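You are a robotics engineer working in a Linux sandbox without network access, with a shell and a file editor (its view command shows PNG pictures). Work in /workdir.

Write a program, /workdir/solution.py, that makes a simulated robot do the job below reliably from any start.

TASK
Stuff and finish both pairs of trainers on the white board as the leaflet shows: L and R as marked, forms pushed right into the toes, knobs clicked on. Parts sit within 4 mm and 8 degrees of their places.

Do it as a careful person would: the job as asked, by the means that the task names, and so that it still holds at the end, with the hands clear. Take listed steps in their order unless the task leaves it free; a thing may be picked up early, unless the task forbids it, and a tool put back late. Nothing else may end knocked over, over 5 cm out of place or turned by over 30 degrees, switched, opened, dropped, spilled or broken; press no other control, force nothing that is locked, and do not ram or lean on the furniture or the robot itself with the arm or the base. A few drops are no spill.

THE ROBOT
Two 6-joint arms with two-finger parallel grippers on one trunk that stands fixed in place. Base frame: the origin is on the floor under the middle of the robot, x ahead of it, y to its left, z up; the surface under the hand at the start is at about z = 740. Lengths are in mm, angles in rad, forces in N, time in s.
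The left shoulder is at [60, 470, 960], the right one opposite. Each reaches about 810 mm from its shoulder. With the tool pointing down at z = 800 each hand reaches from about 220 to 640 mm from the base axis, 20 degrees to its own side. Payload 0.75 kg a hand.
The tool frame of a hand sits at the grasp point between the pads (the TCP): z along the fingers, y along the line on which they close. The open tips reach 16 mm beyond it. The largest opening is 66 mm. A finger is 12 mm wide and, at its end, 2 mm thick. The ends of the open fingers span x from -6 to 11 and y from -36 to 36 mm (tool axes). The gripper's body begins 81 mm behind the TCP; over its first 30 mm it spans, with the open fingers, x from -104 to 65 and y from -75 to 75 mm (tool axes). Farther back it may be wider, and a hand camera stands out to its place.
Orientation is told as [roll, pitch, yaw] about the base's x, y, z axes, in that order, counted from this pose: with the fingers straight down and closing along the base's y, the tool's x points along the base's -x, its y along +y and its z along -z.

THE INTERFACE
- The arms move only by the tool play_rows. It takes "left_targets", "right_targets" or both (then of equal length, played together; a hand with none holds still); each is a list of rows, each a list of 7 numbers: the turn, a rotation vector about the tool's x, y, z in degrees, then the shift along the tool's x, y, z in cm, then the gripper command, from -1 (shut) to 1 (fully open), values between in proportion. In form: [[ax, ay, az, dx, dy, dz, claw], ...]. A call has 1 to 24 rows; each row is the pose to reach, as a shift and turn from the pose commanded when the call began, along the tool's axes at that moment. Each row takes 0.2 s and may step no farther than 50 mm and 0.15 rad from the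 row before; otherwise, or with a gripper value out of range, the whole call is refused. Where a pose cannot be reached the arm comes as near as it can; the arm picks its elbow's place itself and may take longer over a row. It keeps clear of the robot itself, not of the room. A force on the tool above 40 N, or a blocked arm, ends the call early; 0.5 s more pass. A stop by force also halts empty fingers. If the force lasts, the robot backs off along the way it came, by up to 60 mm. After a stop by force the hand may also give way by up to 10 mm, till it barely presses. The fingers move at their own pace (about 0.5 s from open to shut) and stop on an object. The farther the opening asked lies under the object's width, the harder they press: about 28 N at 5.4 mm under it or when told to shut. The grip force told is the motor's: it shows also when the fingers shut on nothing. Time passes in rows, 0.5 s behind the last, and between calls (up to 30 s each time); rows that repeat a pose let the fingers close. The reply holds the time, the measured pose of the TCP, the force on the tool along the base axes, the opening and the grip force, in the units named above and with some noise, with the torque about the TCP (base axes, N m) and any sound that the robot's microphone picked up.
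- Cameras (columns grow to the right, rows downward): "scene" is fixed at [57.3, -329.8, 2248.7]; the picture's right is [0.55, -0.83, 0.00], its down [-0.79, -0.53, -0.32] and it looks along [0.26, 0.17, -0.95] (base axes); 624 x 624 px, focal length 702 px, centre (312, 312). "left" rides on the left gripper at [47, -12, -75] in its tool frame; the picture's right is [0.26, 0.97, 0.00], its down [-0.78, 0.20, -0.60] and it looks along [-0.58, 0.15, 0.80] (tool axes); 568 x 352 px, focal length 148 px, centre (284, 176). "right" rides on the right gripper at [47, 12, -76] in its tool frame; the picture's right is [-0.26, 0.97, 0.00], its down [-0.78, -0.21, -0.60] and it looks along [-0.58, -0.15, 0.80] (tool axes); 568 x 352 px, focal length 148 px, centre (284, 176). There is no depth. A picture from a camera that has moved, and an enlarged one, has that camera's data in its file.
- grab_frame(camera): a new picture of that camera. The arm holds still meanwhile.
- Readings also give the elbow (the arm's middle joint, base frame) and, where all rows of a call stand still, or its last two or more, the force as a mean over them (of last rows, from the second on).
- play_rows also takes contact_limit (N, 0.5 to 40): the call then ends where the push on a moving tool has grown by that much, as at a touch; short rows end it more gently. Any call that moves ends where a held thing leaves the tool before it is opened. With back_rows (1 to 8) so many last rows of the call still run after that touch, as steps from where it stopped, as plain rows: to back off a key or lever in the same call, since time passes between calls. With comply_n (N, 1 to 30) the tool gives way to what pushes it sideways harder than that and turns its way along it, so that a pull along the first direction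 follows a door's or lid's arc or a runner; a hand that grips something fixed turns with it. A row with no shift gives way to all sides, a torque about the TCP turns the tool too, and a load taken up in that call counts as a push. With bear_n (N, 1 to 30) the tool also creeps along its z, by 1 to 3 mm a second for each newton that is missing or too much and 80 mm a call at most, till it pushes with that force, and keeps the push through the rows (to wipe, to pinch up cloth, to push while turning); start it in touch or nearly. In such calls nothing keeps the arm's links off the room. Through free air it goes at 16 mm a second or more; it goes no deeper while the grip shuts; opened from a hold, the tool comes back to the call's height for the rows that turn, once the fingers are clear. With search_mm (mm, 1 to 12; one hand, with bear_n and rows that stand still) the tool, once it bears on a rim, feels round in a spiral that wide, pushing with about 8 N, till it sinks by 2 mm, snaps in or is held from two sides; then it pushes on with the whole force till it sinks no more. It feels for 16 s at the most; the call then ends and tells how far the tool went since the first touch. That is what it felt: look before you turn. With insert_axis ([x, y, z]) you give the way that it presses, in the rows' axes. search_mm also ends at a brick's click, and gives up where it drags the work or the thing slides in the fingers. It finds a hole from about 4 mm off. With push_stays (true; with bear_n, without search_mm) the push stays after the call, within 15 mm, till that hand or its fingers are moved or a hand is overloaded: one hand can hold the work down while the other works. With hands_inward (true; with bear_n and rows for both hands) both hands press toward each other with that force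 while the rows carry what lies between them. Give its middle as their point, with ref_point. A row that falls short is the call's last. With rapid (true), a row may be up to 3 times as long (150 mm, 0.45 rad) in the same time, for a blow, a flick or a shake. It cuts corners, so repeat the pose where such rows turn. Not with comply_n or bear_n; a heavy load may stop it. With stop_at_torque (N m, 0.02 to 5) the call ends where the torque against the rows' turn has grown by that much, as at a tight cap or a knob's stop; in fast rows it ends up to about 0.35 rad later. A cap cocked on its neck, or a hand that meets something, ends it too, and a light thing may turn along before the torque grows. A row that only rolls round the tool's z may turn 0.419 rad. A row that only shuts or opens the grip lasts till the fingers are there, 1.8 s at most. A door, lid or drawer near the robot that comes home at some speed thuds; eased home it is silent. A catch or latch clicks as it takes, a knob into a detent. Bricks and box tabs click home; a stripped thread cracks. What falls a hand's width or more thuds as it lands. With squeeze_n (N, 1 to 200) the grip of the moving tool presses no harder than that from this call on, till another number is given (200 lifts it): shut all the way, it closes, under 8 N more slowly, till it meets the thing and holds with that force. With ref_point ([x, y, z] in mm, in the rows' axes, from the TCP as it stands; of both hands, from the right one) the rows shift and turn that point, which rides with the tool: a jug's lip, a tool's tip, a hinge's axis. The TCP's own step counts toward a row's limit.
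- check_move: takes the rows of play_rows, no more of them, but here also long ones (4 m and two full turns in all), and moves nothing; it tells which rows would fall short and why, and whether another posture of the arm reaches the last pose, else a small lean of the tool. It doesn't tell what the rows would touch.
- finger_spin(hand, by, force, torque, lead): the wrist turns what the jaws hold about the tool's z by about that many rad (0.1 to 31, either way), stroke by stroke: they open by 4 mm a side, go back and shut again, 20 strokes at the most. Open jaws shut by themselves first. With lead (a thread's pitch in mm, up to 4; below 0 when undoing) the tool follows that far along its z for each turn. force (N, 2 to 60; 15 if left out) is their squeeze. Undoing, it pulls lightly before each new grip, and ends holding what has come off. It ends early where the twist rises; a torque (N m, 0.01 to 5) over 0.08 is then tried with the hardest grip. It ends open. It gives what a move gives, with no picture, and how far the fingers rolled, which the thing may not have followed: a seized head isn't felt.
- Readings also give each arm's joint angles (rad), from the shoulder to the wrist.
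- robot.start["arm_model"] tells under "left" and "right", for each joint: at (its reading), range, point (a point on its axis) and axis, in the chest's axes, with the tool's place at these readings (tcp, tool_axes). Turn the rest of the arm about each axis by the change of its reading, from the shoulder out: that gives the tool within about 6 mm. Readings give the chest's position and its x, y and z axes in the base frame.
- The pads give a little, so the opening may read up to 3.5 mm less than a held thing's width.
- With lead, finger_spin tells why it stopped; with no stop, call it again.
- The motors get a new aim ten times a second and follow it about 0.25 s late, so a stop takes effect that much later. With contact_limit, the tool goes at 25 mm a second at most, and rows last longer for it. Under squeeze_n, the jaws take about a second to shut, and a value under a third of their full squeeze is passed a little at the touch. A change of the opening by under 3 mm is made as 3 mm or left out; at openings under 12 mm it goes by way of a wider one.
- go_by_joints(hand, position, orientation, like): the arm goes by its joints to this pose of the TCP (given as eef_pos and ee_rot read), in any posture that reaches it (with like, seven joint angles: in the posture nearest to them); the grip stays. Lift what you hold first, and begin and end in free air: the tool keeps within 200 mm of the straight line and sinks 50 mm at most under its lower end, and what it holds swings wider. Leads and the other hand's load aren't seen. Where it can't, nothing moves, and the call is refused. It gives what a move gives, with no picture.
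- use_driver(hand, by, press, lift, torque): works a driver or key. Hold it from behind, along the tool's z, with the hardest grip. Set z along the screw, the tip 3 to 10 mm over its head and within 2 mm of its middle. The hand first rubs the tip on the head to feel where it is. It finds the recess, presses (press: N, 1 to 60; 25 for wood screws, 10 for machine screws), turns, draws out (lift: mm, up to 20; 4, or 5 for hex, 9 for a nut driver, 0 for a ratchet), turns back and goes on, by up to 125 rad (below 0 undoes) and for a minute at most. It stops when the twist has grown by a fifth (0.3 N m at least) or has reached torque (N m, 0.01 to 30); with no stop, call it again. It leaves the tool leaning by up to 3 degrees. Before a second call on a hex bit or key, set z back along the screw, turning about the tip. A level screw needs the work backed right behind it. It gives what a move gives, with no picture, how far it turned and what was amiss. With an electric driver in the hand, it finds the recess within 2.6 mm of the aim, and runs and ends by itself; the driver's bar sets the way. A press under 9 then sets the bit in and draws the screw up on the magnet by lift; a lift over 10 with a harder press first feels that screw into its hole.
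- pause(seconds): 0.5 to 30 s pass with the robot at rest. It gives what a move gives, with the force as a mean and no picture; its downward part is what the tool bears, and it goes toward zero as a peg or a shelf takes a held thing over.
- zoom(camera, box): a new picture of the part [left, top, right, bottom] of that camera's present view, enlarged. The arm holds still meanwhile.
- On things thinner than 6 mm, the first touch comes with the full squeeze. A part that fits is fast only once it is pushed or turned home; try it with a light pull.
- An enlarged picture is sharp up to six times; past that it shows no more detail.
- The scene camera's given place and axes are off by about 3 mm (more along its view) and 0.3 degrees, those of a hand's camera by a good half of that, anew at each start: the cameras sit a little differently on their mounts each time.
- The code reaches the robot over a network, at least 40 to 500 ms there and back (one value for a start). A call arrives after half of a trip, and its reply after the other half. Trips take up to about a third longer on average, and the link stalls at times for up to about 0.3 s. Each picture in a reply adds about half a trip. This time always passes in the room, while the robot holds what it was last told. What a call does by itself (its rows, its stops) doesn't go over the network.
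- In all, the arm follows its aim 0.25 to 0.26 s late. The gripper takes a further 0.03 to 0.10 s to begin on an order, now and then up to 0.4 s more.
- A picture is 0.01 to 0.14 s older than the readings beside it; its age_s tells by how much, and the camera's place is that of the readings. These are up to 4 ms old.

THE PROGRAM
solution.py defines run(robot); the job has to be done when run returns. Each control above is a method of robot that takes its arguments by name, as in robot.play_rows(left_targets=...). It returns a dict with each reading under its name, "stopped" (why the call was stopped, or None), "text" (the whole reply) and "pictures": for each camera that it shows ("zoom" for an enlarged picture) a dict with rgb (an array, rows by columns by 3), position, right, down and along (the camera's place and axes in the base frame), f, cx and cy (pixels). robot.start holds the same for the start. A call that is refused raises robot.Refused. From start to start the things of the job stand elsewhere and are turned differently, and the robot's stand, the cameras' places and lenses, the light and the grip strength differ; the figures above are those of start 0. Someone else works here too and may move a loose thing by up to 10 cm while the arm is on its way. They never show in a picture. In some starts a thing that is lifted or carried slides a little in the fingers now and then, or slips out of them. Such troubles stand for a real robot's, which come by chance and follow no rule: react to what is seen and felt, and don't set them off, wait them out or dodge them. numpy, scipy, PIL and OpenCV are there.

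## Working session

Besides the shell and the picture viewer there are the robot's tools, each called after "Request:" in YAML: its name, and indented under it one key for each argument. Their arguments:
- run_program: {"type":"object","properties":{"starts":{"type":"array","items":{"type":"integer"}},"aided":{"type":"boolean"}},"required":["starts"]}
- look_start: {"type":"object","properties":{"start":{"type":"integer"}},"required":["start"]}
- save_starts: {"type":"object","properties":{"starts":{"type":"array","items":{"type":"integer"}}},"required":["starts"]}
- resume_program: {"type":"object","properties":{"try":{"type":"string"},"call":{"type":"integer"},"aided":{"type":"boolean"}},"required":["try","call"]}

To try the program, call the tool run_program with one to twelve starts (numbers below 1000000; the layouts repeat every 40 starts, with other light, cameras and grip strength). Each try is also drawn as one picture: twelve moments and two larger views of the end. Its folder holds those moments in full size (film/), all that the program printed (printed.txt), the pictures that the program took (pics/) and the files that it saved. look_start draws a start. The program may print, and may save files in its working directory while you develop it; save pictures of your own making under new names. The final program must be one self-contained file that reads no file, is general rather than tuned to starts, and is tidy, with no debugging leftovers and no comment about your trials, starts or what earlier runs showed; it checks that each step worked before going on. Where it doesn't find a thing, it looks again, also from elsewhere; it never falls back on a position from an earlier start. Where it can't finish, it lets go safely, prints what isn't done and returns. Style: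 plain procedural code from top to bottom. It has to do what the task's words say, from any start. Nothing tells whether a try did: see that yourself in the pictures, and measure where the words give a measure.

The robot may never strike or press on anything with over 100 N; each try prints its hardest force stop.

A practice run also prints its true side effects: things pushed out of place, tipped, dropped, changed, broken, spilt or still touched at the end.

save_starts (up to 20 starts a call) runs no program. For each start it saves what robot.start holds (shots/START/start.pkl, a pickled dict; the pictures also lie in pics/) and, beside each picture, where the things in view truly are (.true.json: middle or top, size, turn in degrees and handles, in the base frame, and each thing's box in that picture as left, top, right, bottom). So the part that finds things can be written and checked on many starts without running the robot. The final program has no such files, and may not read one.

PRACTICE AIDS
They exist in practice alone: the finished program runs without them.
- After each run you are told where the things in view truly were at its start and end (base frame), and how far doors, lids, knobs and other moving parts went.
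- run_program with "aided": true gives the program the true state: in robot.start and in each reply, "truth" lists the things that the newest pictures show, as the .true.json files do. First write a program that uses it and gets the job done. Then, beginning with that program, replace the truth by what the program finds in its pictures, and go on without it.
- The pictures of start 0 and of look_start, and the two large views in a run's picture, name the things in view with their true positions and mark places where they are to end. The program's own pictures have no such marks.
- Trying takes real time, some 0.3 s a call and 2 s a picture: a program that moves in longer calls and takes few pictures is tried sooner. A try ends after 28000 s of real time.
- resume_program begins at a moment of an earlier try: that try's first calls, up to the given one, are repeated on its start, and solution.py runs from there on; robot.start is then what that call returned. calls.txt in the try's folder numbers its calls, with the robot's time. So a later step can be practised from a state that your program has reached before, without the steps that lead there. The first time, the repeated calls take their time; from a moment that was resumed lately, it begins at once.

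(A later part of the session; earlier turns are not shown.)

```bash
cd /workdir; cat src/8_job*
```

```text
# ---------------------------------------------------------------- the steps
# Each of them does one round of work and tells whether the step is done.

PAIRS = (("black", "L"), ("black", "R"), ("orange", "L"), ("orange", "R"))


def the(kind, *which):
    if not known(kind, *which):
        raise Trouble("the %s is not to be seen" % " ".join([*which, kind]))
    return known(kind, *which)[0]


def shoe_of(bay):
    return the("shoe", *PAIRS[bay])


def is_near(T, goal, distance, angle):
    return norm((T - goal)[:2, 3]) < distance and abs(wrap(heading(T) - heading(goal))) < angle


def in_the_way(thing, T):
    """The loose things that take up room which the thing needs at pose T."""
    needed = set(zip(*cells_of(apply(T, SOLID[thing.kind]))))
    return [other for other in S.things if other is not thing and not other.placed and other.kind != "card"
            and len(needed.intersection(zip(*cells_of(solid_of(other))))) > 8]


def seat_shoe(bay):
    """Bring a shoe to its bay, look at it there and set it right."""
    shoe, goal = shoe_of(bay), bay_pose(bay)
    for other in in_the_way(shoe, goal):
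        spots = resting_places(other, room_without(other), other.pose)
        shift_to(other, [spot for spot in spots if spot.path[-1][2, 3] == TABLE])
        return False
    leg = plan(shoe, [from_over(goal)])
    if leg is None:
        raise Trouble("no way is free for the %s" % name_of(shoe))
    go_over(leg)
    shoe.placed = is_near(shoe.pose, goal, 2.0, 2.5 * DEG) and sits_level(shoe.pose)
    if shoe.placed:
        return True
    if is_near(shoe.pose, goal, 10, 6 * DEG):
        take(leg, 12)
        set_down(leg, goal)
    else:
        fetch(leg)
        set_down(leg, leg.path[-1])
    return False


def pass_ahead():
    """Move the orange left shoe to its own side now, if the black pair would bar its way."""
    shoe, second, goal = shoe_of(2), shoe_of(1), bay_pose(2)
    now, second.pose = second.pose, bay_pose(1)
    later = plan(shoe, [from_over(goal)])
    second.pose, y = now, (inv(S.board) @ shoe.pose)[1, 3]
    if y < -230 or y > 230 and later is not None and later.cost < 6:
        return True
    spots = [spot for spot in resting_places(shoe, room_without(shoe), goal)
             if is_near(spot.path[-1], S.board @ shift(y=-350), 130, 35 * DEG)]
    return not spots or plan(shoe, spots) is None or shift_to(shoe, spots)


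def leg_for(kind, places, bay):
    """The next leg for a form or knob for a bay, shared out so that the later bays are served well too."""
    the(kind)
    shoes = [shoe_of(i) for i in range(bay, 4)]
    legs = [[plan(thing, places(shoe), shoe) for thing in known(kind)] for shoe in shoes]
    costs = np.array([[40 if leg is None else leg.cost for leg in row] for row in legs], float)
    costs[0] = 1.2 * costs[0] - 1000
    return legs[0][linear_sum_assignment(costs)[1][0]]


def bring_near(bay):
    """Stand the shoe beside the board if it cannot be stuffed in its bay."""
    shoe, _ = shoe_of(bay), the("form")
    if shoe.placed and np.isfinite(stuffing_cost(shoe, shoe.pose)):
        return True
    shoe.placed, spots = False, work_places(shoe)
    return (shift_to(shoe, spots) and sits_level(shoe.pose)
            and any(is_near(shoe.pose, spot.path[-1], 8, 8 * DEG) for spot in spots))


def put_form(bay):
    """Slip a form into the shoe, round end first."""
    if bay in S.stuffed:
        return True
    shoe, leg = shoe_of(bay), leg_for("form", form_places, bay)
    if not advance(leg):
        return False
    path = leg.path @ leg.grip
    settle(leg.hand, path[0])
    press(leg.hand, *path[1:], step=5)
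    if apart(where(leg.hand), path[-1]) > 8:
        glide(leg.hand, *path[-2::-1], step=6)
        raise Trouble("the form jams in the %s" % name_of(shoe))
    check_hold(leg)
    forget(leg.thing)
    S.stuffed.add(bay)
    let_go(leg, leg.path[-1], leg.path[0])
    return True


def fingers_into(shoe, choices):
    """Bring shut fingers over the collar; gives the hand and its path in the shoe."""
    cost, hand, path = plan_fingers(shoe, choices)
    if not np.isfinite(cost):
        raise Trouble("no hand gets into the %s" % name_of(shoe))
    reach(hand, shoe.pose @ path[0], 0)
    confirm(hand, shoe)
    return hand, path


def fingertip(shoe, T):
    return (inv(shoe.pose) @ T @ TIP)[:3, 3]


def drag_form(bay):
    """Stroke the form forward until the fingers drop in behind it, and push it under the tongue."""
    shoe = shoe_of(bay)
    hand, (outside, over, down, ahead, up, *push) = fingers_into(shoe, STROKES)
    aside = -4 * np.sin(2 * (bearing(hand, shoe.pose[:3, 3]) - heading(shoe.pose)))
    for _ in range(16):
        glide(hand, shoe.pose @ over, step=9)
        glide(hand, shoe.pose @ down, step=4)
        start = fingertip(shoe, where(hand))
        if start[2] < 46:
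            glide(hand, *shoe.pose @ push, step=4)
            glide(hand, shoe.pose @ up, shoe.pose @ outside, step=8)
            return True
        glide(hand, shoe.pose @ shift(y=aside) @ ahead, step=16)
        aside -= np.clip(0.7 * (fingertip(shoe, where(hand)) - start)[1], -2, 2)
        glide(hand, shoe.pose @ up, step=8)
        sight(hand, shoe)
    glide(hand, shoe.pose @ outside)
    raise Trouble("the form does not move in the %s" % name_of(shoe))


def steer(hand, shoe, path):
    """Follow poses in a shoe one by one, working off what the fingers drift aside."""
    aside = 0.0
    for T in path:
        glide(hand, shoe.pose @ shift(y=aside) @ T, step=3)
        aside = np.clip(aside + 0.7 * ((T @ TIP)[1, 3] - fingertip(shoe, where(hand))[1]), -2.5, 2.5)


def look_into(shoe):
    """How deep the form is seen to lie from behind, or None."""
    turn, lean = grid((0, -12, 12), (15, 28)).T * DEG
    hand = go_to_look(shoe.pose @ pose(rz(turn)) @ tool((-60, 0, 120), 0.0, lean), 3 * abs(turn))
    if hand is None or not sight(hand, shoe):
        return None
    return form_depth(look(hand, box_corners(shoe.pose, (-25, -22, 15), (0, 22, 50))), shoe)


def push_form(bay):
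    """Push the form right into the toe, and check how deep it got by the fingers and by sight."""
    shoe = shoe_of(bay)
    hand, path = fingers_into(shoe, [PUSH])
    glide(hand, *shoe.pose @ path[1:3], step=6)
    if fingertip(shoe, where(hand))[2] > 47:
        glide(hand, shoe.pose @ path[0])
        drag_form(bay)
        return False
    glide(hand, shoe.pose @ path[3], step=4)
    sight(hand, shoe)
    glide(hand, *shoe.pose @ path[4:6], step=3)
    if fingertip(shoe, where(hand))[2] < 33:
        path[12] = shift(shoe.deeper) @ path[12]
        steer(hand, shoe, path[6:13])
    deepest = where(hand)
    glide(hand, *shoe.pose @ path[[13, 14, 0]], step=6)
    confirm(hand, shoe)
    felt, seen = fingertip(shoe, deepest)[0] + FORM_AHEAD, look_into(shoe)
    short = FORM_HOME - (felt if seen is None else seen)
    shoe.deeper = np.clip(shoe.deeper + min(short, 2.5), 0, 6)
    return short < 2


def click_knob(bay):
    """Set a knob on the shoe's post and press until it is heard to snap."""
    shoe = shoe_of(bay)
    if shoe.knob:
        return True
    leg = leg_for("knob", knob_places, bay)
    if not advance(leg):
        return False
    end = inv(shoe.pose) @ leg.path[-1]
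    sight(leg.hand, shoe, 4)
    end = shoe.pose @ end
    S.snapped = False
    T = lower_into(leg, shift(z=1) @ end, apply(shoe.pose, POST)[2] + 0.4)
    for beyond in (22, 30, 38, 46):
        if not S.snapped:
            press(leg.hand, shift(z=-beyond) @ T, step=4)
    press(leg.hand, shift(z=1) @ where(leg.hand), step=12)
    if not S.snapped:
        glide(leg.hand, leg.path[0] @ leg.grip, step=6)
        raise Trouble("the knob does not click on the %s" % name_of(shoe))
    forget(leg.thing)
    shoe.knob = True
    let_go(leg, end, shift(z=HOVER) @ end)
    return True


def hang_ring(colour):
    """Lower a ring over its peg, let go and look at it."""
    ring, rest = the("ring", colour), S.board @ shift(*PEGS[colour], BOARD_TOP)
    ring.placed = apart(ring.pose, rest) < 6
    if not ring.placed:
        leg = plan(ring, ring_places(colour))
        if advance(leg):
            lower_into(leg, leg.path[-1], TABLE + PEG_TOP)
            let_go(leg, rest, leg.path[0])
            confirm(leg.hand, ring)
    return ring.placed


def ease_stand():
    """Shift the card's stand a little if the card cannot be taken well with a grip that also reaches the slot."""
    card = the("card")
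    S.stand_was = card.pose if S.stand_was is None else S.stand_was
    cost = card_cost(card, card.pose)
    if cost < 7 or not in_stand(card):
        return True
    spots = [from_over(T, card_cost(card, T)) for T in stand_poses(card, S.stand_was)]
    spots = [spot for spot in spots if spot.cost < cost - 2]
    return not spots or plan(card, spots, grips=stand_grips()) is None or shift_to(card, spots, stand_grips())


def put_card(card):
    """Lower the card into the slot. A tipped one is slid to the end wall, so that it drops in when let go."""
    places = card_places()
    leg = plan(card, places)
    if not advance(leg):
        return
    hand = leg.hand
    measure_grip(leg)
    paths = np.stack([spot.path for spot in places], 1)
    costs = path_costs(hand, room_without(card), paths @ leg.grip, leg.grips.parting) + [spot.cost for spot in places]
    if not np.isfinite(costs.min()):
        raise Trouble("the card does not reach the slot as it is held")
    over, end = paths[:, costs.argmin()]
    glide(hand, over @ leg.grip)
    lower_into(leg, end, TABLE + SLOT_TOP)
    swing = np.clip(0.1 * end[1, 2], -0.006, 0.006)
    press(hand, nudge(np.r_[0, 0, swing, 0, 0, 0], shoulder(hand)) @ where(hand), step=2)
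    let_go(leg, where(hand) @ inv(leg.grip), over)


def nudge_card(card):
    """Push the card upright with shut fingers."""
    cost, hand, (over, behind, pushed) = plan_nudge(card)
    if not np.isfinite(cost):
        raise Trouble("no hand gets behind the card")
    reach(hand, over, 0)
    glide(hand, behind)
    press(hand, pushed, step=2)
    glide(hand, behind, over, step=6)


def slot_card():
    """Look at the card if it is at the slot, and put it in or help it down as needed."""
    card = the("card")
    if not in_stand(card):
        toward, lean, back = grid((-30, -15, 0, 15, 30), (35, 45, 55), (80, 110, 140)).T
        hand = go_to_look(slot_pose() @ tool((0, 0, 75), toward * DEG, lean * DEG) @ shift(z=-back), back / 60)
        if hand is None:
            raise Trouble("no hand gets a view of the slot")
        confirm(hand, card)
    in_slot = inv(slot_pose()) @ card.pose
    card.placed = not in_stand(card) and in_slot[2, 3] < 4 and in_slot[2, 2] > np.cos(7.5 * DEG)
    if not card.placed:
        (nudge_card if in_slot[0, 2] < -7 * DEG and not in_stand(card) else put_card)(card)
    return card.placed


def review(bay):
    """Check from above that a shoe has stayed in its place, and set it right if not."""
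    shoe = shoe_of(bay)
    park(*SIDE)
    seen = locate(look("scene", solid_of(shoe)), shoe, 7)
    return seen and is_near(shoe.pose, bay_pose(bay), 2.8, 4 * DEG) or seat_shoe(bay)


def get_ready():
    for hand in SIDE:
        jump(hand, park_angles(hand))
    if not find_board():
        raise Trouble("the board is not to be seen")
    S.room = bare_room()
    for hand in SIDE:
        calibrate(hand)
    survey()
    return True


def list_steps():
    """The job in the leaflet's order: what is to be done, the step and its arguments."""
    names = ["the %s %s trainer" % pair for pair in PAIRS]
    steps = [("finding the board and the parts", get_ready)]
    for bay, name in enumerate(names):
        steps += [("making way", pass_ahead)] * (bay == 1) + [(name + " in its bay", seat_shoe, bay)]
    for bay, name in enumerate(names):
        steps += [("a form in the toe of " + name, step, bay)
                  for step in (bring_near, put_form, drag_form, push_form, seat_shoe)]
    for bay, name in enumerate(names):
        steps += [("a knob on " + name, step, bay) for step in (click_knob, seat_shoe)]
    steps += [("the %s ring on its peg" % colour, hang_ring, colour) for colour in PEGS]
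    steps += [("the card in its slot", step) for step in (ease_stand, slot_card)]
    return steps + [("a last look at " + name, review, bay) for bay, name in enumerate(names)]


def persist(step, *arguments):
    """Repeat a step until it is done, starting afresh after trouble. Tells whether it got done."""
    troubles, muddled = 0, False
    for _ in range(14):
        try:
            if muddled:
                survey()
            muddled = False
            if step(*arguments):
                return True
        except (Trouble, S.robot.Refused) as trouble:
            print("Trouble:", trouble)
            troubles, muddled = troubles + 1, True
            if troubles > 4:
                break
    return False


def run(robot):
    start_arms(robot)
    start_cameras()
    S.things, S.stuffed, S.missed_at, S.stand_was = [], set(), None, None
    steps = list_steps()
    while steps and persist(*steps[0][1:]):
        steps.pop(0)
    persist(clear_hands)
    print("Not done: " + "; ".join(dict.fromkeys(step[0] for step in steps)) if steps else "All done.")
```

```bash
cd /workdir; cat src/1_math* src/2_arm*; ps aux | grep -c dry.py; ls -la w/d1.txt; cat d.sh
```

```text
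"""Stuff and finish two pairs of trainers on the white board, in the leaflet's order.

Lengths are in mm and angles in rad. Poses are 4x4 matrices in the base frame.
The frame of a thing has its origin on its underside, x toward its toe and z up.
"""
from types import SimpleNamespace

import cv2
import numpy as np
from scipy.optimize import least_squares, linear_sum_assignment
from scipy.spatial.transform import Rotation

TABLE = 740.0
SIDE = {"left": -1, "right": 1}
DOWN = np.diag([-1.0, 1.0, -1.0])
DEG = np.pi / 180
S = SimpleNamespace()


class Trouble(Exception):
    """A step did not work out."""


# ---------------------------------------------------------------- poses
# Most of these also take stacks of angles or poses.

def plane_turn(a, i, j):
    R = np.zeros(np.shape(a) + (3, 3)) + np.eye(3)
    R[..., i, i] = R[..., j, j] = np.cos(a)
    R[..., j, i], R[..., i, j] = np.sin(a), -np.sin(a)
    return R


def rx(a):
    return plane_turn(a, 1, 2)


def ry(a):
    return plane_turn(a, 2, 0)


def rz(a):
    return plane_turn(a, 0, 1)


def pose(R=np.eye(3), p=(0, 0, 0)):
    T = np.zeros(np.broadcast_shapes(R.shape[:-2], np.shape(p)[:-1]) + (4, 4))
    T[..., :3, :3], T[..., :3, 3], T[..., 3, 3] = R, p, 1
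    return T


def shift(x=0.0, y=0.0, z=0.0):
    return pose(p=np.stack(np.broadcast_arrays(x, y, z), -1))


def flat(x, y, yaw=0.0, z=TABLE):
    return shift(x, y, z) @ pose(rz(yaw))


def inv(T):
    return np.linalg.inv(T)


def apply(T, points):
    return np.asarray(points, float) @ T[:3, :3].T + T[:3, 3]


def apply_each(poses, points):
    return points @ poses[..., :3, :3].swapaxes(-1, -2) + poses[..., None, :3, 3]


def rotvec(T):
    return Rotation.from_matrix(T[..., :3, :3]).as_rotvec()


def nudge(d, centre=np.zeros(3)):
    """The motion that turns by d[:3] about centre and then shifts by d[3:]."""
    R = Rotation.from_rotvec(d[:3]).as_matrix()
    return pose(R, centre + d[3:] - R @ centre)


def between(A, B, t):
    R = A[:3, :3] @ Rotation.from_rotvec(t * rotvec(inv(A) @ B)).as_matrix()
    return pose(R, A[:3, 3] + t * (B[:3, 3] - A[:3, 3]))


def norm(v):
    return np.linalg.norm(v, axis=-1)


def apart(A, B):
    return norm(A[..., :3, 3] - B[..., :3, 3])


def grid(*axes):
    return np.stack(np.meshgrid(*axes, indexing="ij"), -1).reshape(-1, len(axes))


def resample(rows, along, marks):
    return np.column_stack([np.interp(marks, along, column) for column in rows.T])


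def wrap(a):
    return (a + np.pi) % (2 * np.pi) - np.pi


def heading(T):
    return np.arctan2(T[..., 1, 0], T[..., 0, 0])


def tool(p, toward=0.0, lean=0.0, roll=0.0):
    """The hand at p, its fingers leaning from straight down toward an azimuth."""
    return pose(rz(toward) @ ry(-lean) @ rz(roll) @ DOWN, p)


# ---------------------------------------------------------------- arm model

UPPER, FOREARM, HAND = np.array([60.0, 0, 300]), 300.0, 199.8
TIP = shift(2, 0, 16)
LOW = np.array([-3.0, -1.75, 0.32, -2.9, 0.12, -2.97])
HIGH = np.array([3.0, 1.228, 3.0, 2.9, 2.12, 2.97])


def shoulder(hand):
    return np.array([60.0, -470.0 * SIDE[hand], 960.0])


def bearing(hand, p):
    return np.arctan2(*(np.asarray(p) - shoulder(hand))[1::-1])


def elbow(hand, q):
    return shoulder(hand) + rz(SIDE[hand] * q[0]) @ ry(q[1]) @ UPPER


def forward(hand, q):
    s, q = SIDE[hand], np.moveaxis(q, -1, 0)
    A = rz(s * q[0]) @ ry(q[1])
    B = A @ ry(q[2])
    R = B @ rz(s * q[3]) @ ry(q[4]) @ rz(s * q[5])
    return pose(R, shoulder(hand) + A @ UPPER + FOREARM * B[..., 2] + HAND * R[..., 2])


def wrist(hand, T):
    """Where the wrist is for a tool pose, from the shoulder."""
    return T[..., :3, 3] - HAND * T[..., :3, 2] - shoulder(hand)


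def inverse(hand, T):
    """The elbow-up joint angles for a tool pose; the arm is straight where the pose is too far."""
    s, upper, crook = SIDE[hand], norm(UPPER), np.arctan2(UPPER[0], UPPER[2])
    x, y, z = np.moveaxis(wrist(hand, T), -1, 0)
    c = np.clip((x * x + y * y + z * z - upper ** 2 - FOREARM ** 2) / (2 * upper * FOREARM), -1, 1)
    azimuth, bend = np.arctan2(y, x), np.arccos(c)
    rise = np.arctan2(np.hypot(x, y), z) - np.arctan2(FOREARM * np.sin(bend), upper + FOREARM * c)
    M = ry(-rise - bend) @ rz(-azimuth) @ T[..., :3, :3]
    return np.stack([s * azimuth, rise - crook, bend + crook, s * np.arctan2(M[..., 1, 2], M[..., 0, 2]),
                     np.arccos(np.clip(M[..., 2, 2], -1, 1)), s * np.arctan2(M[..., 2, 1], -M[..., 2, 0])], -1)


def allowed(q, excess=0.0):
    return ((q > LOW - excess) & (q < HIGH + excess)).all(-1)


# ---------------------------------------------------------------- true hand poses
# Each arm's errors are 18 numbers: joint offsets, the base's pose and the camera's seat.

ERROR_SIZE = np.r_[np.array([1.0, 0.6, 0.6, 2.5, 2.5, 2.5]) * DEG,
                   np.full(3, 0.25 * DEG), np.full(3, 6.0), np.full(3, 0.15 * DEG), np.full(3, 2.0)]


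def true_tool(hand, q, errors=None):
    e = S.arm[hand].errors if errors is None else errors
    return nudge(e[6:12], shoulder(hand)) @ forward(hand, q + e[:6])


def true_seat(hand, errors=None):
    e = S.arm[hand].errors if errors is None else errors
    return nudge(e[12:], S.arm[hand].seat[:3, 3]) @ S.arm[hand].seat


def joints_for(hand, T):
    """The joint readings at which the hand truly has pose T."""
    e = S.arm[hand].errors
    return inverse(hand, inv(nudge(e[6:12], shoulder(hand))) @ T) - e[:6]


def take_readings(reply):
    for hand, arm in S.arm.items():
        R = Rotation.from_euler("xyz", reply[hand + "_ee_rot"]).as_matrix() @ DOWN
        arm.read = pose(R, reply[hand + "_eef_pos"])
        rounded, exact = np.delete(reply[hand + "_joint angles"], 2), inverse(hand, arm.read)
        arm.q = exact if abs(exact - rounded).max() < 0.01 else rounded
        arm.width = reply[hand + "_gripper_width"]
    S.snapped |= "snap" in reply["text"] or "click" in reply["text"]


def where(hand):
    return true_tool(hand, S.arm[hand].q)


def fit_errors(hand):
    """Fit the arm's errors to every sighting of the board."""
    arm = S.arm[hand]

    def misfit(x):
        e = x * ERROR_SIZE
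        seat = true_seat(hand, e)
        out = [x]
        for q, seen, weight in arm.sightings:
            C = true_tool(hand, q, e) @ seat
            out.append(weight @ np.r_[rotvec(C @ inv(seen)), C[:3, 3] - seen[:3, 3]])
        return np.concatenate(out)

    arm.errors = least_squares(misfit, arm.errors / ERROR_SIZE, loss="soft_l1", f_scale=2, max_nfev=12).x * ERROR_SIZE


# ---------------------------------------------------------------- moving
# A joint stops short of its command by its friction and the arm's weight, so every row leads it by that much.

LEVER = np.array([650, 650, 450, 150, 200, 20])
SIX = np.arange(6)


def leads(hand, q):
    """How far each joint's command has to be ahead of it, for a falling and for a rising angle."""
    upper, fore = (ry(q[1]) @ UPPER)[0] / 300, np.sin(q[1] + q[2])
    out = (rz(-SIDE[hand] * q[0]) @ forward(hand, q)[:3, 2])[0]
    load = S.arm[hand].load * np.array([upper + fore + 0.7 * out, fore + 0.7 * out])
    return np.array([[-2.6, -9.6 - 28 * upper - 16.3 * fore - 4.8 * out - 2.5 * load[0],
                      -4.3 - 11.2 * fore - 3 * out - 2.5 * load[1], -2.9, -3.9, -1.9],
                     [2.8, 0.5 - 7.5 * upper - 0.5 * load[0], -1.7 + 2.3 * fore + 3 * out - 0.5 * load[1],
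                      2.2, 4.7, 3.3]]) / 1000


def lose_commands():
    """After a stop, both arms are commanded to where they stand, which is known only roughly."""
    for arm in S.arm.values():
        arm.aim, arm.command, arm.lost = arm.q, arm.read, True


def play(hand, commands, **options):
    """Play commanded joint angles as rows."""
    arm = S.arm[hand]
    poses, last = [], arm.command
    for q in commands:
        T = forward(hand, q)
        n = int(max(apart(T, last) / 49, norm(rotvec(inv(last) @ T)) / 0.147)) + 1
        poses += [between(last, T, (i + 1) / n) for i in range(n)]
        last = T
    for i in range(0, len(poses), 24):
        steps = [inv(arm.command) @ T for T in poses[i:i + 24]]
        rows = [np.r_[rotvec(D) / DEG, D[:3, 3] / 10, arm.claw].tolist() for D in steps]
        reply = S.robot.play_rows(**{hand + "_targets": rows}, **options)
        take_readings(reply)
        if reply["stopped"] or "out of reach" in reply["text"]:
            lose_commands()
            raise Trouble("the %s arm was stopped: %s" % (hand, reply["stopped"] or "out of reach"))
        arm.command = poses[i:i + 24][-1]
    arm.aim = commands[-1]


def follow(hand, path, **options):
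    """Move through joint angles, leading each joint by its friction."""
    arm = S.arm[hand]
    lead, turned, commands = np.clip(arm.aim - arm.q, *leads(hand, arm.q)), arm.q.copy(), []
    for q in path:
        going = abs(q - turned) * LEVER > 0.35
        lead = np.where(going, leads(hand, q)[(q > turned).astype(int), SIX], lead)
        turned = np.where(going, q, turned)
        commands.append(turned + lead)
    play(hand, commands + commands[-1:], **options)


def glide(hand, *poses, step=12.0):
    """Move the hand along straight lines through the poses."""
    line = [where(hand)]
    for B in poses:
        A = line[-1]
        n = int(max(apart(A, B) / step, norm(rotvec(inv(A) @ B)) / min(0.11, step / 150))) + 1
        line += [between(A, B, (i + 1) / n) for i in range(n)]
    path = joints_for(hand, np.array(line))
    if not allowed(path[1:], 0.02).all() or abs(np.diff(path, axis=0)).max() > 0.6:
        raise Trouble("a pose is out of the %s arm's reach" % hand)
    follow(hand, np.clip(path[1:], LOW, HIGH))


def press(hand, *poses, step):
    """Glide where the hand is meant to meet something. The caller checks how far it got."""
    try:
        glide(hand, *poses, step=step)
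    except Trouble as trouble:
        print("While pressing,", trouble)


def settle(hand, T, within=1.5, tries=4):
    """Work off what is left between the hand and pose T, in free air."""
    trim = np.zeros(3)
    for i in range(tries):
        miss = T[:3, 3] - where(hand)[:3, 3]
        if norm(miss) < within:
            break
        trim += 0.5 * np.clip(miss, -4, 4) * (i > 0)
        glide(hand, shift(*trim) @ T)


def set_claw(hand, width, **options):
    """Open or shut the fingers to a width, the arm keeping still."""
    arm = S.arm[hand]
    arm.claw = float(np.clip(width / 33 - 1, -1, 1))
    play(hand, [arm.aim] * 3, **options)


def jump(hand, q):
    """Go by the joints in free air, which also makes the commanded pose known again."""
    arm = S.arm[hand]
    aim = q + leads(hand, q)[(q > arm.q).astype(int), SIX]
    T = forward(hand, aim)
    reply = S.robot.go_by_joints(hand=hand, position=T[:3, 3].tolist(), like=np.insert(aim, 2, 0).tolist(),
                                 orientation=Rotation.from_matrix(T[:3, :3] @ DOWN).as_euler("xyz").tolist())
    take_readings(reply)
    arm.aim, arm.command, arm.lost = aim, T, False
    if reply["stopped"]:
        lose_commands()


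def start_arms(robot):
    S.robot, S.snapped = robot, False
    S.arm = {hand: SimpleNamespace(errors=np.zeros(18), load=0.0, claw=1.0, sightings=[], leg=None)
             for hand in SIDE}
    take_readings(robot.start)
    for hand, arm in S.arm.items():
        arm.seat = inv(arm.read) @ camera_pose(robot.start["pictures"][hand])
    lose_commands()
4
-rw-r--r-- 1 agent agent 327 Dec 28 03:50 w/d1.txt
#!/bin/bash
# ./d.sh FIRST LAST OUT : dry runs on two processors
cd /workdir; export OMP_NUM_THREADS=1 OPENBLAS_NUM_THREADS=1
seq $1 $2 | xargs -P2 -n2 python3 dry.py > w/$3.txt 2>&1
```

```bash
cd /workdir; cat src/5_room* src/6_plan*
```

```text
# ---------------------------------------------------------------- keeping clear
# The room is a map of heights. Widened by each radius, it tells how far a point is from everything.

CELL, MAP_CORNER, MAP_SHAPE = 2.5, np.array([-100.0, -900.0]), (440, 720)
RADII = np.array([0, 2.5, 5, 7.5, 10, 15, 20], np.float32)


def shell(low, high, step=10.0):
    points = block(low, high, step)
    return points[((points == low) | (points == high)).any(1)]


def hand_shape(hand, opening):
    """Points on the fingers, their rail, the two cameras and the wrist, in the tool frame."""
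    fingers = [(x, side * (opening / 2 + y), 16 - s) for s in range(0, 90, 6) for side in (-1, 1)
               for x in np.linspace(max(-3 - 0.47 * s, -28), min(7 + 0.38 * s, 33), 2 + s // 12)
               for y in (0, min(2 + 0.45 * s, 32))]
    y = 12 * SIDE[hand]
    return np.vstack([fingers, shell((-25, -80, -99), (28, 80, -73)), shell((-112, -25, -138), (-55, 25, -95)),
                      shell((38, y - 12, -95), (65, y + 12, -70)), shell((-35, -35, -220), (22, 35, -99), 14)])


def bare_room():
    """The heights of the table, the board, the leaflet, the benches beside and the robot's stand."""
    cells = MAP_CORNER + CELL * grid(*map(np.arange, MAP_SHAPE))
    x, y = (apply(inv(S.board), np.c_[cells, np.zeros(len(cells))])[:, :2]).T
    from_base = np.hypot(cells[:, 0] - 60, abs(cells[:, 1]) - 470)
    layers = [BOARD_TOP * ((abs(x) < 129) & (abs(y) < 203)), SLOT_TOP * ((abs(x - SLOT) < 8) & (abs(y) < 31)),
              PEG_TOP * (np.hypot(x - PEGS["black"][0], abs(y) - PEGS["black"][1]) < 5),
              np.clip(2.1 * (x - 135), 0, 290) * (abs(y) < 320), 100 * (abs(y) > 680), 600 * (x > 400),
              (PLATE[1] - TABLE) * (cells[:, 0] < PLATE[0]), 120 * (from_base < 110), 230 * (from_base < 70)]
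    return TABLE + np.max(layers, axis=0).reshape(MAP_SHAPE).astype(np.float32)


def cells_of(points):
    i = np.clip(((points[..., :2] - MAP_CORNER) / CELL + 0.5).astype(int), 0, np.array(MAP_SHAPE) - 1)
    return i[..., 0], i[..., 1]


def room_without(*left_out, floor=0.0):
    """The widened height maps with all things but some, and nothing lower than floor over the table."""
    heights = np.maximum(S.room, np.float32(TABLE + floor))
    for thing in S.things:
        if all(thing is not other for other in left_out):
            points = solid_of(thing)
            np.maximum.at(heights, cells_of(points), points[:, 2].astype(np.float32))
    discs = [cv2.getStructuringElement(cv2.MORPH_ELLIPSE, (int(2 * r / CELL) + 1,) * 2) for r in RADII]
    return np.stack([cv2.dilate(heights, disc) for disc in discs], -1)


def clearance(room, poses, points, lift=0.0):
    """How far the points stay from everything at each pose, up to the largest radius."""
    placed = apply_each(poses, points).astype(np.float32)
    over = (placed[..., 2] + np.float32(lift))[..., None] - room[cells_of(placed)]
    return np.minimum(over, RADII).max(-1).min(-1)


def hand_clearance(room, hand, poses, opening):
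    """The hand's clearance; the fingertips may come right down to what they reach for."""
    points = hand_shape(hand, opening)
    return clearance(room, poses, points, np.clip(0.2 * (points[:, 2] + 24), 0, 8))


# ---------------------------------------------------------------- routes through free air

def raised_path(hand, start, end, rise, turn):
    """Up by rise, across and down. With a turn the hand keeps its tilt, else the wrist's joints turn evenly."""
    u = np.linspace(-0.25, 1.25, 73)
    t, up = np.clip(u, 0, 1), np.clip(3 - 4 * abs(u - 0.5), 0, 1)
    even = start + t[:, None] * (end - start)
    poses = forward(hand, even)
    w = wrist(hand, poses)
    longest = max(norm(w).max(), 590)
    w[:, 2] += rise * up
    w *= np.minimum(1, longest / norm(w))[:, None]
    R = poses[:, :3, :3]
    if turn is not None:
        R = rz(turn * t) @ R[0]
        R = Rotation.from_rotvec(t[:, None] * rotvec(poses[-1] @ pose(R[-1].T))).as_matrix() @ R
    path = inverse(hand, pose(R, shoulder(hand) + w + HAND * R[..., 2]))
    return path if turn is not None else np.c_[path[:, :3], even[:, 3:]]


def route(hand, start, end, room, opening, cargo=None, level=False):
    """The lowest clear way between two postures as rows of joint angles, slower near things; or None."""
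    turns = [None]
    if level:
        short = heading(forward(hand, end) @ inv(forward(hand, start)))
        turns = [short, short - 2 * np.pi * np.sign(short)]
    for rise in (0, 25, 55, 90, 130, 190):
        for turn in turns:
            path = raised_path(hand, start, end, rise, turn)
            if not allowed(path).all() and allowed(start) or abs(np.diff(path, axis=0)).max() > 0.45:
                continue
            poses = true_tool(hand, path)
            gaps = hand_clearance(room, hand, poses, opening)
            if cargo is not None:
                gaps = np.minimum(gaps, clearance(room, poses, cargo))
            if gaps[12:-12].min() < 10 or gaps[:12].min() < min(gaps[0], 10) - 3 or gaps[-12:].min() < min(gaps[-1], 10) - 3:
                continue
            pace = np.max([apart(poses[1:], poses[:-1]) / np.clip(2.2 * gaps[1:], 16, 44),
                           norm(rotvec(inv(poses[:-1]) @ poses[1:])) / 0.13, abs(np.diff(path, axis=0)).max(1) / 0.25], 0)
            along = np.r_[0, np.cumsum(pace + 1e-6)]
            return resample(path, along, np.linspace(0, along[-1], int(along[-1]) + 2)[1:])
    return None


# ---------------------------------------------------------------- grips
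# A grip is the hand's pose in the frame of the thing.

HOVER = 55.0
TABLE_EDGE = -232.0


def pinch(x, z, toward, lean):
    """Fingers closing level about an upright axis at x, with their lowest corner at height z."""
    s = np.sin(lean)
    return flat(x, 0, toward, z) @ shift(10 * s, 0, 5 * abs(s)) @ tool((0, 0, 0), 0.0, lean) @ inv(TIP)


def grip_set(poses, costs, widths, opening, parting=None, finishing=None):
    """Grips with their costs, the widths that the fingers may read, and their opening before and after.

    Only the first few (finishing) can bring the thing to its goal.
    """
    return SimpleNamespace(poses=poses, costs=costs, widths=widths, opening=opening, parting=parting or opening,
                           finishing=finishing or len(poses))


def grips_of(thing):
    if thing.kind == "form":
        lean, roll = grid((40, 47, 54), (0, 180)).T
        from_behind = tool((6.5, 0, 8), 0.0, lean * DEG, roll * DEG) @ inv(TIP)
        upright = pinch(4, 4, *grid((0, 180), (0, 20)).T * DEG)
        costs = np.r_[(lean - 40) / 14 + roll / 180, np.full(len(upright), 0.2)]
        return grip_set(np.r_[from_behind, upright], costs, (49, 59), 66, finishing=len(from_behind))
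    if thing.kind == "card":
        face, lean, skew = grid((0, 180), (25, *range(32, 61, 4)), (0, -6, 6, -12, 12, -17, 17, -21, 21)).T * DEG
        s = np.sin(skew)
        poses = pose(rz(face) @ ry(-lean) @ rx(skew) @ DOWN, (0, 0, 71.5)) @ shift(-2, -4 * s, 25 * abs(s) - 11)
        return grip_set(poses, (lean - 0.7) ** 2 + (6 / np.tan(lean) ** 2 + 8) * skew ** 2, (43, 55), 66, 58)
    toward, lean = grid(np.arange(0, 360, 15), (-35, -20, 0, 12, 24, 30, 35, 40, 46, 54)).T * DEG
    costs = 2 * (lean - 0.2) ** 2
    if thing.kind == "ring":
        return grip_set(pinch(0, 8, toward, lean), costs, (22.5, 28.5), 35, 30)
    if thing.kind == "knob":
        return grip_set(pinch(0, 1.5, toward, lean), costs, (22.5, 28.5), 35)
    if thing.knob:
        return grip_set(pinch(POST[0], KNOB_ON + 1.5, toward, lean), costs, (22.5, 28.5), 35)
    return grip_set(pinch(POST[0], 68, toward, lean), costs, (16, 22.5), 33)


def stand_grips():
    """Grips on the card's stand, the fingers reaching down on both sides of the card."""
    toward, lean = grid((90, 270), (-20, -10, 0, 12, 24, 35)).T * DEG
    return grip_set(pinch(0, 2, toward, lean), 2 * lean ** 2, (10, 18), 34)


# ---------------------------------------------------------------- places
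# A place is the path of a thing's poses from free air to where it is let go, and what using it costs.

def place(path, cost=0.0):
    return SimpleNamespace(path=np.array(path), cost=cost)


def from_over(T, cost=0.0, height=HOVER):
    return place([shift(z=height) @ T, T], cost)


def bay_pose(bay):
    return S.board @ flat(3.3, BAY_Y[bay], 0.0, BAY_FLOOR)


def form_places(shoe):
    """Nose down into the collar, then forward under the tongue; rolled if the arm needs that to reach."""
    x, z, pitch = np.array([(-68, 125, 45), (-68, 92, 45), (-58, 78, 45), (-45, 72, 40), (-35, 71, 35), (-15, 73, 35)]).T
    return [place(shoe.pose @ shift(x, -14 * roll, z + 12 * abs(roll)) @ pose(rx(roll) @ ry(pitch * DEG)), 8 * abs(roll))
            for roll in np.array([0, -7, 7]) * DEG]


def knob_places(shoe):
    return [from_over(shoe.pose @ flat(POST[0], 0, yaw, KNOB_ON), height=30) for yaw in np.arange(24) * np.pi / 12]


def ring_places(colour):
    """Down the peg, or only part of the way where the hand has no room."""
    return [from_over(S.board @ flat(*PEGS[colour], yaw, z), (z - 18) / 10, 54 - z)
            for z, yaw in grid((18, 26, 31), np.arange(24) * np.pi / 12)]


def card_places():
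    """Into the slot; where the arm falls short of that, tipped and leaning back with one corner in first."""
    tips = np.array([4, 7, 10, 12, 14, 16])
    places = []
    for face, tip, back in grid((0, 180), np.r_[0, tips, -tips], range(0, 22, 3)):
        T = card_in_mouth(tip, back) @ pose(rz(face * DEG))
        rise = TABLE + SLOT_TOP + 16 - apply(T, SOLID["card"])[:, 2].min()
        places.append(from_over(T, (abs(tip) / 7.5) ** 3 + (back / 11) ** 3 + 0.05 * (abs(tip) + back), rise))
    return places


def stand_poses(card, T):
    """Free poses on the table for the card in its stand, too near to pose T to be out of place."""
    turn, x, y = grid((0, -23, 23), (0, -14, 14), (-36, 36)).T
    poses = flat(T[0, 3] + x, T[1, 3] + y, heading(T) + turn * DEG, TABLE + CARD_IN_STAND)
    footprint = apply_each(poses, STAND[::5])
    free = room_without(card)[cells_of(footprint)][..., 3].max(1) < TABLE + 1
    return poses[free & (apply(inv(S.board), footprint)[..., 0].min(1) > TABLE_EDGE)]


def resting_places(thing, room, goal):
    """Free places where a thing can be set down to be taken anew, none of them its goal."""
    if thing.kind == "card":
        return []
    turns = np.arange(0, 360, 30) if thing.kind in ("shoe", "form") else [0]
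    spots = [(*spot, 0) for spot in grid((-203, -185, -167, -130, -90, -45, 10, 65, 120), np.arange(-550, 551, 50), turns)]
    if thing.kind == "shoe":
        spots += list(grid([3.3], BAY_Y, (0, 180), [BAY_FLOOR]))
        spots += list(grid((-35, 0, 35), BAY_Y, (60, 90, 120, -60, -90, -120), [BOARD_TOP]))
    x, y, yaw, z = np.array(spots).T
    on_board = flat(x, y, yaw * DEG, z)
    poses, points = S.board @ on_board, SOLID[thing.kind][::11]
    footprint = apply_each(on_board, points)
    free = room[cells_of(apply_each(poses, points))][..., 4].max(1) < TABLE + 1 + BOARD_TOP * (z > 0)
    free &= (footprint[..., 0].min(1) > TABLE_EDGE) & (abs(footprint[..., 1]).max(1) < 590)
    free &= (apart(poses, goal) > 20) | (abs(wrap(heading(poses) - heading(goal))) > 0.5)
    return [from_over(T, apart(T, thing.pose) / 600 + 0.5 * (T[2, 3] > TABLE + 12)) for T in poses[free]]


# ---------------------------------------------------------------- planning

REGRIP = 3.0


def strain(hand, paths):
    """What it costs an arm to follow paths (along the first axis): more near its limits, endless beyond them."""
    q = joints_for(hand, paths)
    slack = np.minimum(q - LOW - [0, 0, 0.06, 0, 0.08, 0], HIGH - q - [0.04, 0.008, 0.04, 0.04, 0.04, 0.04]).min(0)
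    cost = np.sum([1, 3, 3, 1, 2, 1] * np.clip(1 - slack / [0.1, 0.16, 0.4, 0.2, 0.25, 0.2], 0, 1) ** 2, -1)
    return np.where((slack > 0).all(-1) & (np.ptp(q, axis=0) < 1.2).all(-1), cost, np.inf)


def crowding(gap):
    return np.where(gap < -0.1, np.inf, np.clip(10 - gap, 0, 10) ** 2 / 20 + 8 * (gap < 2.4))


def path_costs(hand, room, paths, opening):
    costs = strain(hand, paths)
    k = np.flatnonzero(np.isfinite(costs))
    costs[k] += crowding(hand_clearance(room, hand, paths[:, k], opening).min(0))
    return costs


def cheapest_legs(costs, ends):
    """The cheapest way from place 0 to a place with a finite end cost, as its cost and up to four (from, to, hold)."""
    to_go, steps = ends, []
    for _ in range(4):
        onward = costs + to_go[:, None]
        through = costs + onward.min(0) + REGRIP
        hold, better = through.argmin(1), through.min(1) < to_go
        steps.append((better, hold, onward.argmin(0)[hold]))
        to_go = np.minimum(to_go, through.min(1))
    legs, here = [], 0
    for better, hold, to in steps[::-1]:
        if better[here]:
            legs.append((here, to[here], hold[here]))
            here = to[here]
    return to_go[0], legs


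def plan(thing, goals, host=None, grips=None):
    """The first leg of the best way to get a thing to one of its goals, or None.

    A hold is a hand with a grip. The host is the thing that it goes into, which the fingers may come close to.
    """
    grips, room = grips or grips_of(thing), room_without(thing)
    inner_room = room if host is None else room_without(thing, host)
    hands = np.repeat(list(SIDE), len(grips.costs))
    held, cargo = np.tile(grips.poses, (2, 1, 1)), SOLID[thing.kind][::7]
    places, costs, checked = [], [], set()

    def add(more):
        for spot in more:
            paths = spot.path[:, None] @ grips.poses
            places.append(spot)
            costs.append(np.concatenate([strain(hand, paths) + (grips.costs + spot.cost) / 2 for hand in SIDE]))

    def check(i):
        checked.add(i)
        around, opening = (inner_room, grips.parting) if 0 < i <= len(goals) else (room, grips.opening)
        for hand in SIDE:
            k = np.flatnonzero(np.isfinite(costs[i]) & (hands == hand))
            gaps = hand_clearance(around, hand, places[i].path[1:, None] @ held[k], opening)
            costs[i][k] += crowding(gaps.min(0))

    def way(a, b, k):
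        ends = [joints_for(hands[k], places[i].path[0] @ held[k]) for i in (a, b)]
        return route(hands[k], *ends, room, grips.widths[1], apply(inv(held[k]), cargo), thing.kind == "shoe")

    def best():
        for _ in range(300):
            ends = np.array([spot.cost / 2 if 0 < i <= len(goals) else np.inf for i, spot in enumerate(places)])
            cost, legs = cheapest_legs(np.array(costs), ends)
            fresh = {i for leg in legs for i in leg[:2]} - checked
            for i in fresh:
                check(i)
            if not fresh:
                blocked = [leg for leg in legs if way(*leg) is None]
                if not blocked:
                    return cost, legs
                costs[blocked[0][1]][blocked[0][2]] = np.inf
        return np.inf, []

    add([from_over(thing.pose), *goals])
    for cost in costs[1:]:
        cost.reshape(2, -1)[:, grips.finishing:] = np.inf
    cost, legs = best()
    if cost > 2 * REGRIP:
        add(resting_places(thing, room, goals[0].path[-1]))
        cost, legs = best()
    if not legs:
        return None
    _, to, k = legs[0]
    return SimpleNamespace(thing=thing, cost=cost, hand=str(hands[k]), grip=held[k], grips=grips, path=places[to].path,
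                           origin=thing.pose, last=len(legs) == 1)


def card_cost(card, T):
    """What it would cost the arms to bring the card from pose T into the slot."""
    now, card.pose = card.pose, T
    leg = plan(card, card_places())
    card.pose = now
    return np.inf if leg is None else leg.cost


def plan_nudge(card):
    """The cost, the hand and its poses that best push the card upright where it leans back in the slot."""
    x, y, _ = apply(inv(S.board) @ card.pose, [0, 0, 66])
    short, toward, lean = grid(range(3, 14, 2), (25, 30, 35, 40), (48, 52, 56)).T
    room, found = room_without(card), []
    for hand, side in SIDE.items():
        fingers = tool((0, y - 18 * side, 88), side * toward * DEG, lean * DEG) @ inv(TIP)
        paths = S.board @ np.array([shift(x - 14, 0, 45) @ fingers, shift(x - 14, 0, 8) @ fingers, shift(SLOT - short) @ fingers])
        costs = path_costs(hand, room, paths, 0) + short
        found.append((costs.min(), hand, paths[:, costs.argmin()]))
    return min(found, key=lambda f: f[0])


# Paths of the shut fingertips in a shoe: x, y toward the little toe, z and forward lean in degrees.
# A stroke presses on the form and drags it. The push goes in behind it and lifts the tongue as it follows;
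# off the middle, it steers the nose away from the big toe's corner.
STROKES = [((-55, 0, 125, lean), (-62, 0, 58, lean), (-62, 0, 41, lean), (-31, 0, 45, lean), (-35, 0, 64, lean + 5),
            (-58, -3, 40, lean), (-50, -3, 36, lean + 3), (-27, -3, 36, 20)) for lean in (10, 1)]
PUSH = ((-44, 0, 90, 20), (-44, 0, 60, 20), (-44, -1, 41, 20), (-27, -3, 39, 20), (-30, 0, 39, 20), (-30, 0, 25, 18),
        (-21.5, 0, 24, 22), (-18, -1, 28, 26), (-14, -3, 33, 30), (-10.5, -3, 38, 34), (-7.5, -2, 42, 37),
        (-11, 0, 44, 37), (-6.5, 0, 42.5, 38), (-11, 0, 44, 37), (-35, 0, 48, 22))
FORM_HOME, FORM_AHEAD = 46.0, 52.5


def finger_path(side, steps, aside, yaw):
    """The hand's poses in a shoe for a path of the fingertips, leaning aside and turned about the collar."""
    x, y, z, lean = np.array(steps, float).T
    turned = shift(x - 12, y if side == "L" else -y, 56) @ pose(rz(yaw) @ rx(aside)) @ shift(12, 0, (z - 56) / np.cos(aside))
    return turned @ tool((0, 0, 0), 0.0, lean * DEG, np.pi) @ inv(TIP)


def plan_fingers(shoe, choices):
    """The cost, the hand and its poses in the shoe that best follow one of the paths."""
    ways = grid(range(len(choices)), np.arange(-24, 25, 6) * DEG, np.arange(-21, 22, 7) * DEG)
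    paths = np.stack([finger_path(shoe.side, choices[int(i)], aside, yaw) for i, aside, yaw in ways], 1)
    room, found = room_without(shoe), []
    for hand in SIDE:
        costs = path_costs(hand, room, shoe.pose @ paths, 0) + ways[:, 0] + 20 * ways[:, 1] ** 2 + 15 * ways[:, 2] ** 2
        found.append((costs.min(), hand, paths[:, costs.argmin()]))
    return min(found, key=lambda f: f[0])


def stuffing_cost(shoe, T):
    """What it would cost the arms to stuff a shoe that stood at pose T; endless if the fingers must lean far aside."""
    now, shoe.pose = shoe.pose, T
    fingers = plan_fingers(shoe, STROKES)[0] + plan_fingers(shoe, [PUSH])[0]
    legs = [plan(form, form_places(shoe), shoe) for form in known("form") if fingers < 4]
    shoe.pose = now
    return fingers + min([leg.cost for leg in legs if leg is not None], default=np.inf)


def work_places(shoe):
    """Free places beside the board, the toe against its edge, for a shoe that cannot be stuffed in its bay."""
    x, side = grid((-60, -20, 20, 60), (-1, 1)).T
    poses, body = S.board @ flat(x, 313 * side, -side * np.pi / 2, 0), SOLID["shoe"][::11]
    free = room_without(shoe)[cells_of(apply_each(poses, body[body[:, 0] < 95]))][..., 4].max(1) < TABLE + 1
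    return [from_over(T, stuffing_cost(shoe, T)) for T in poses[free]]
```

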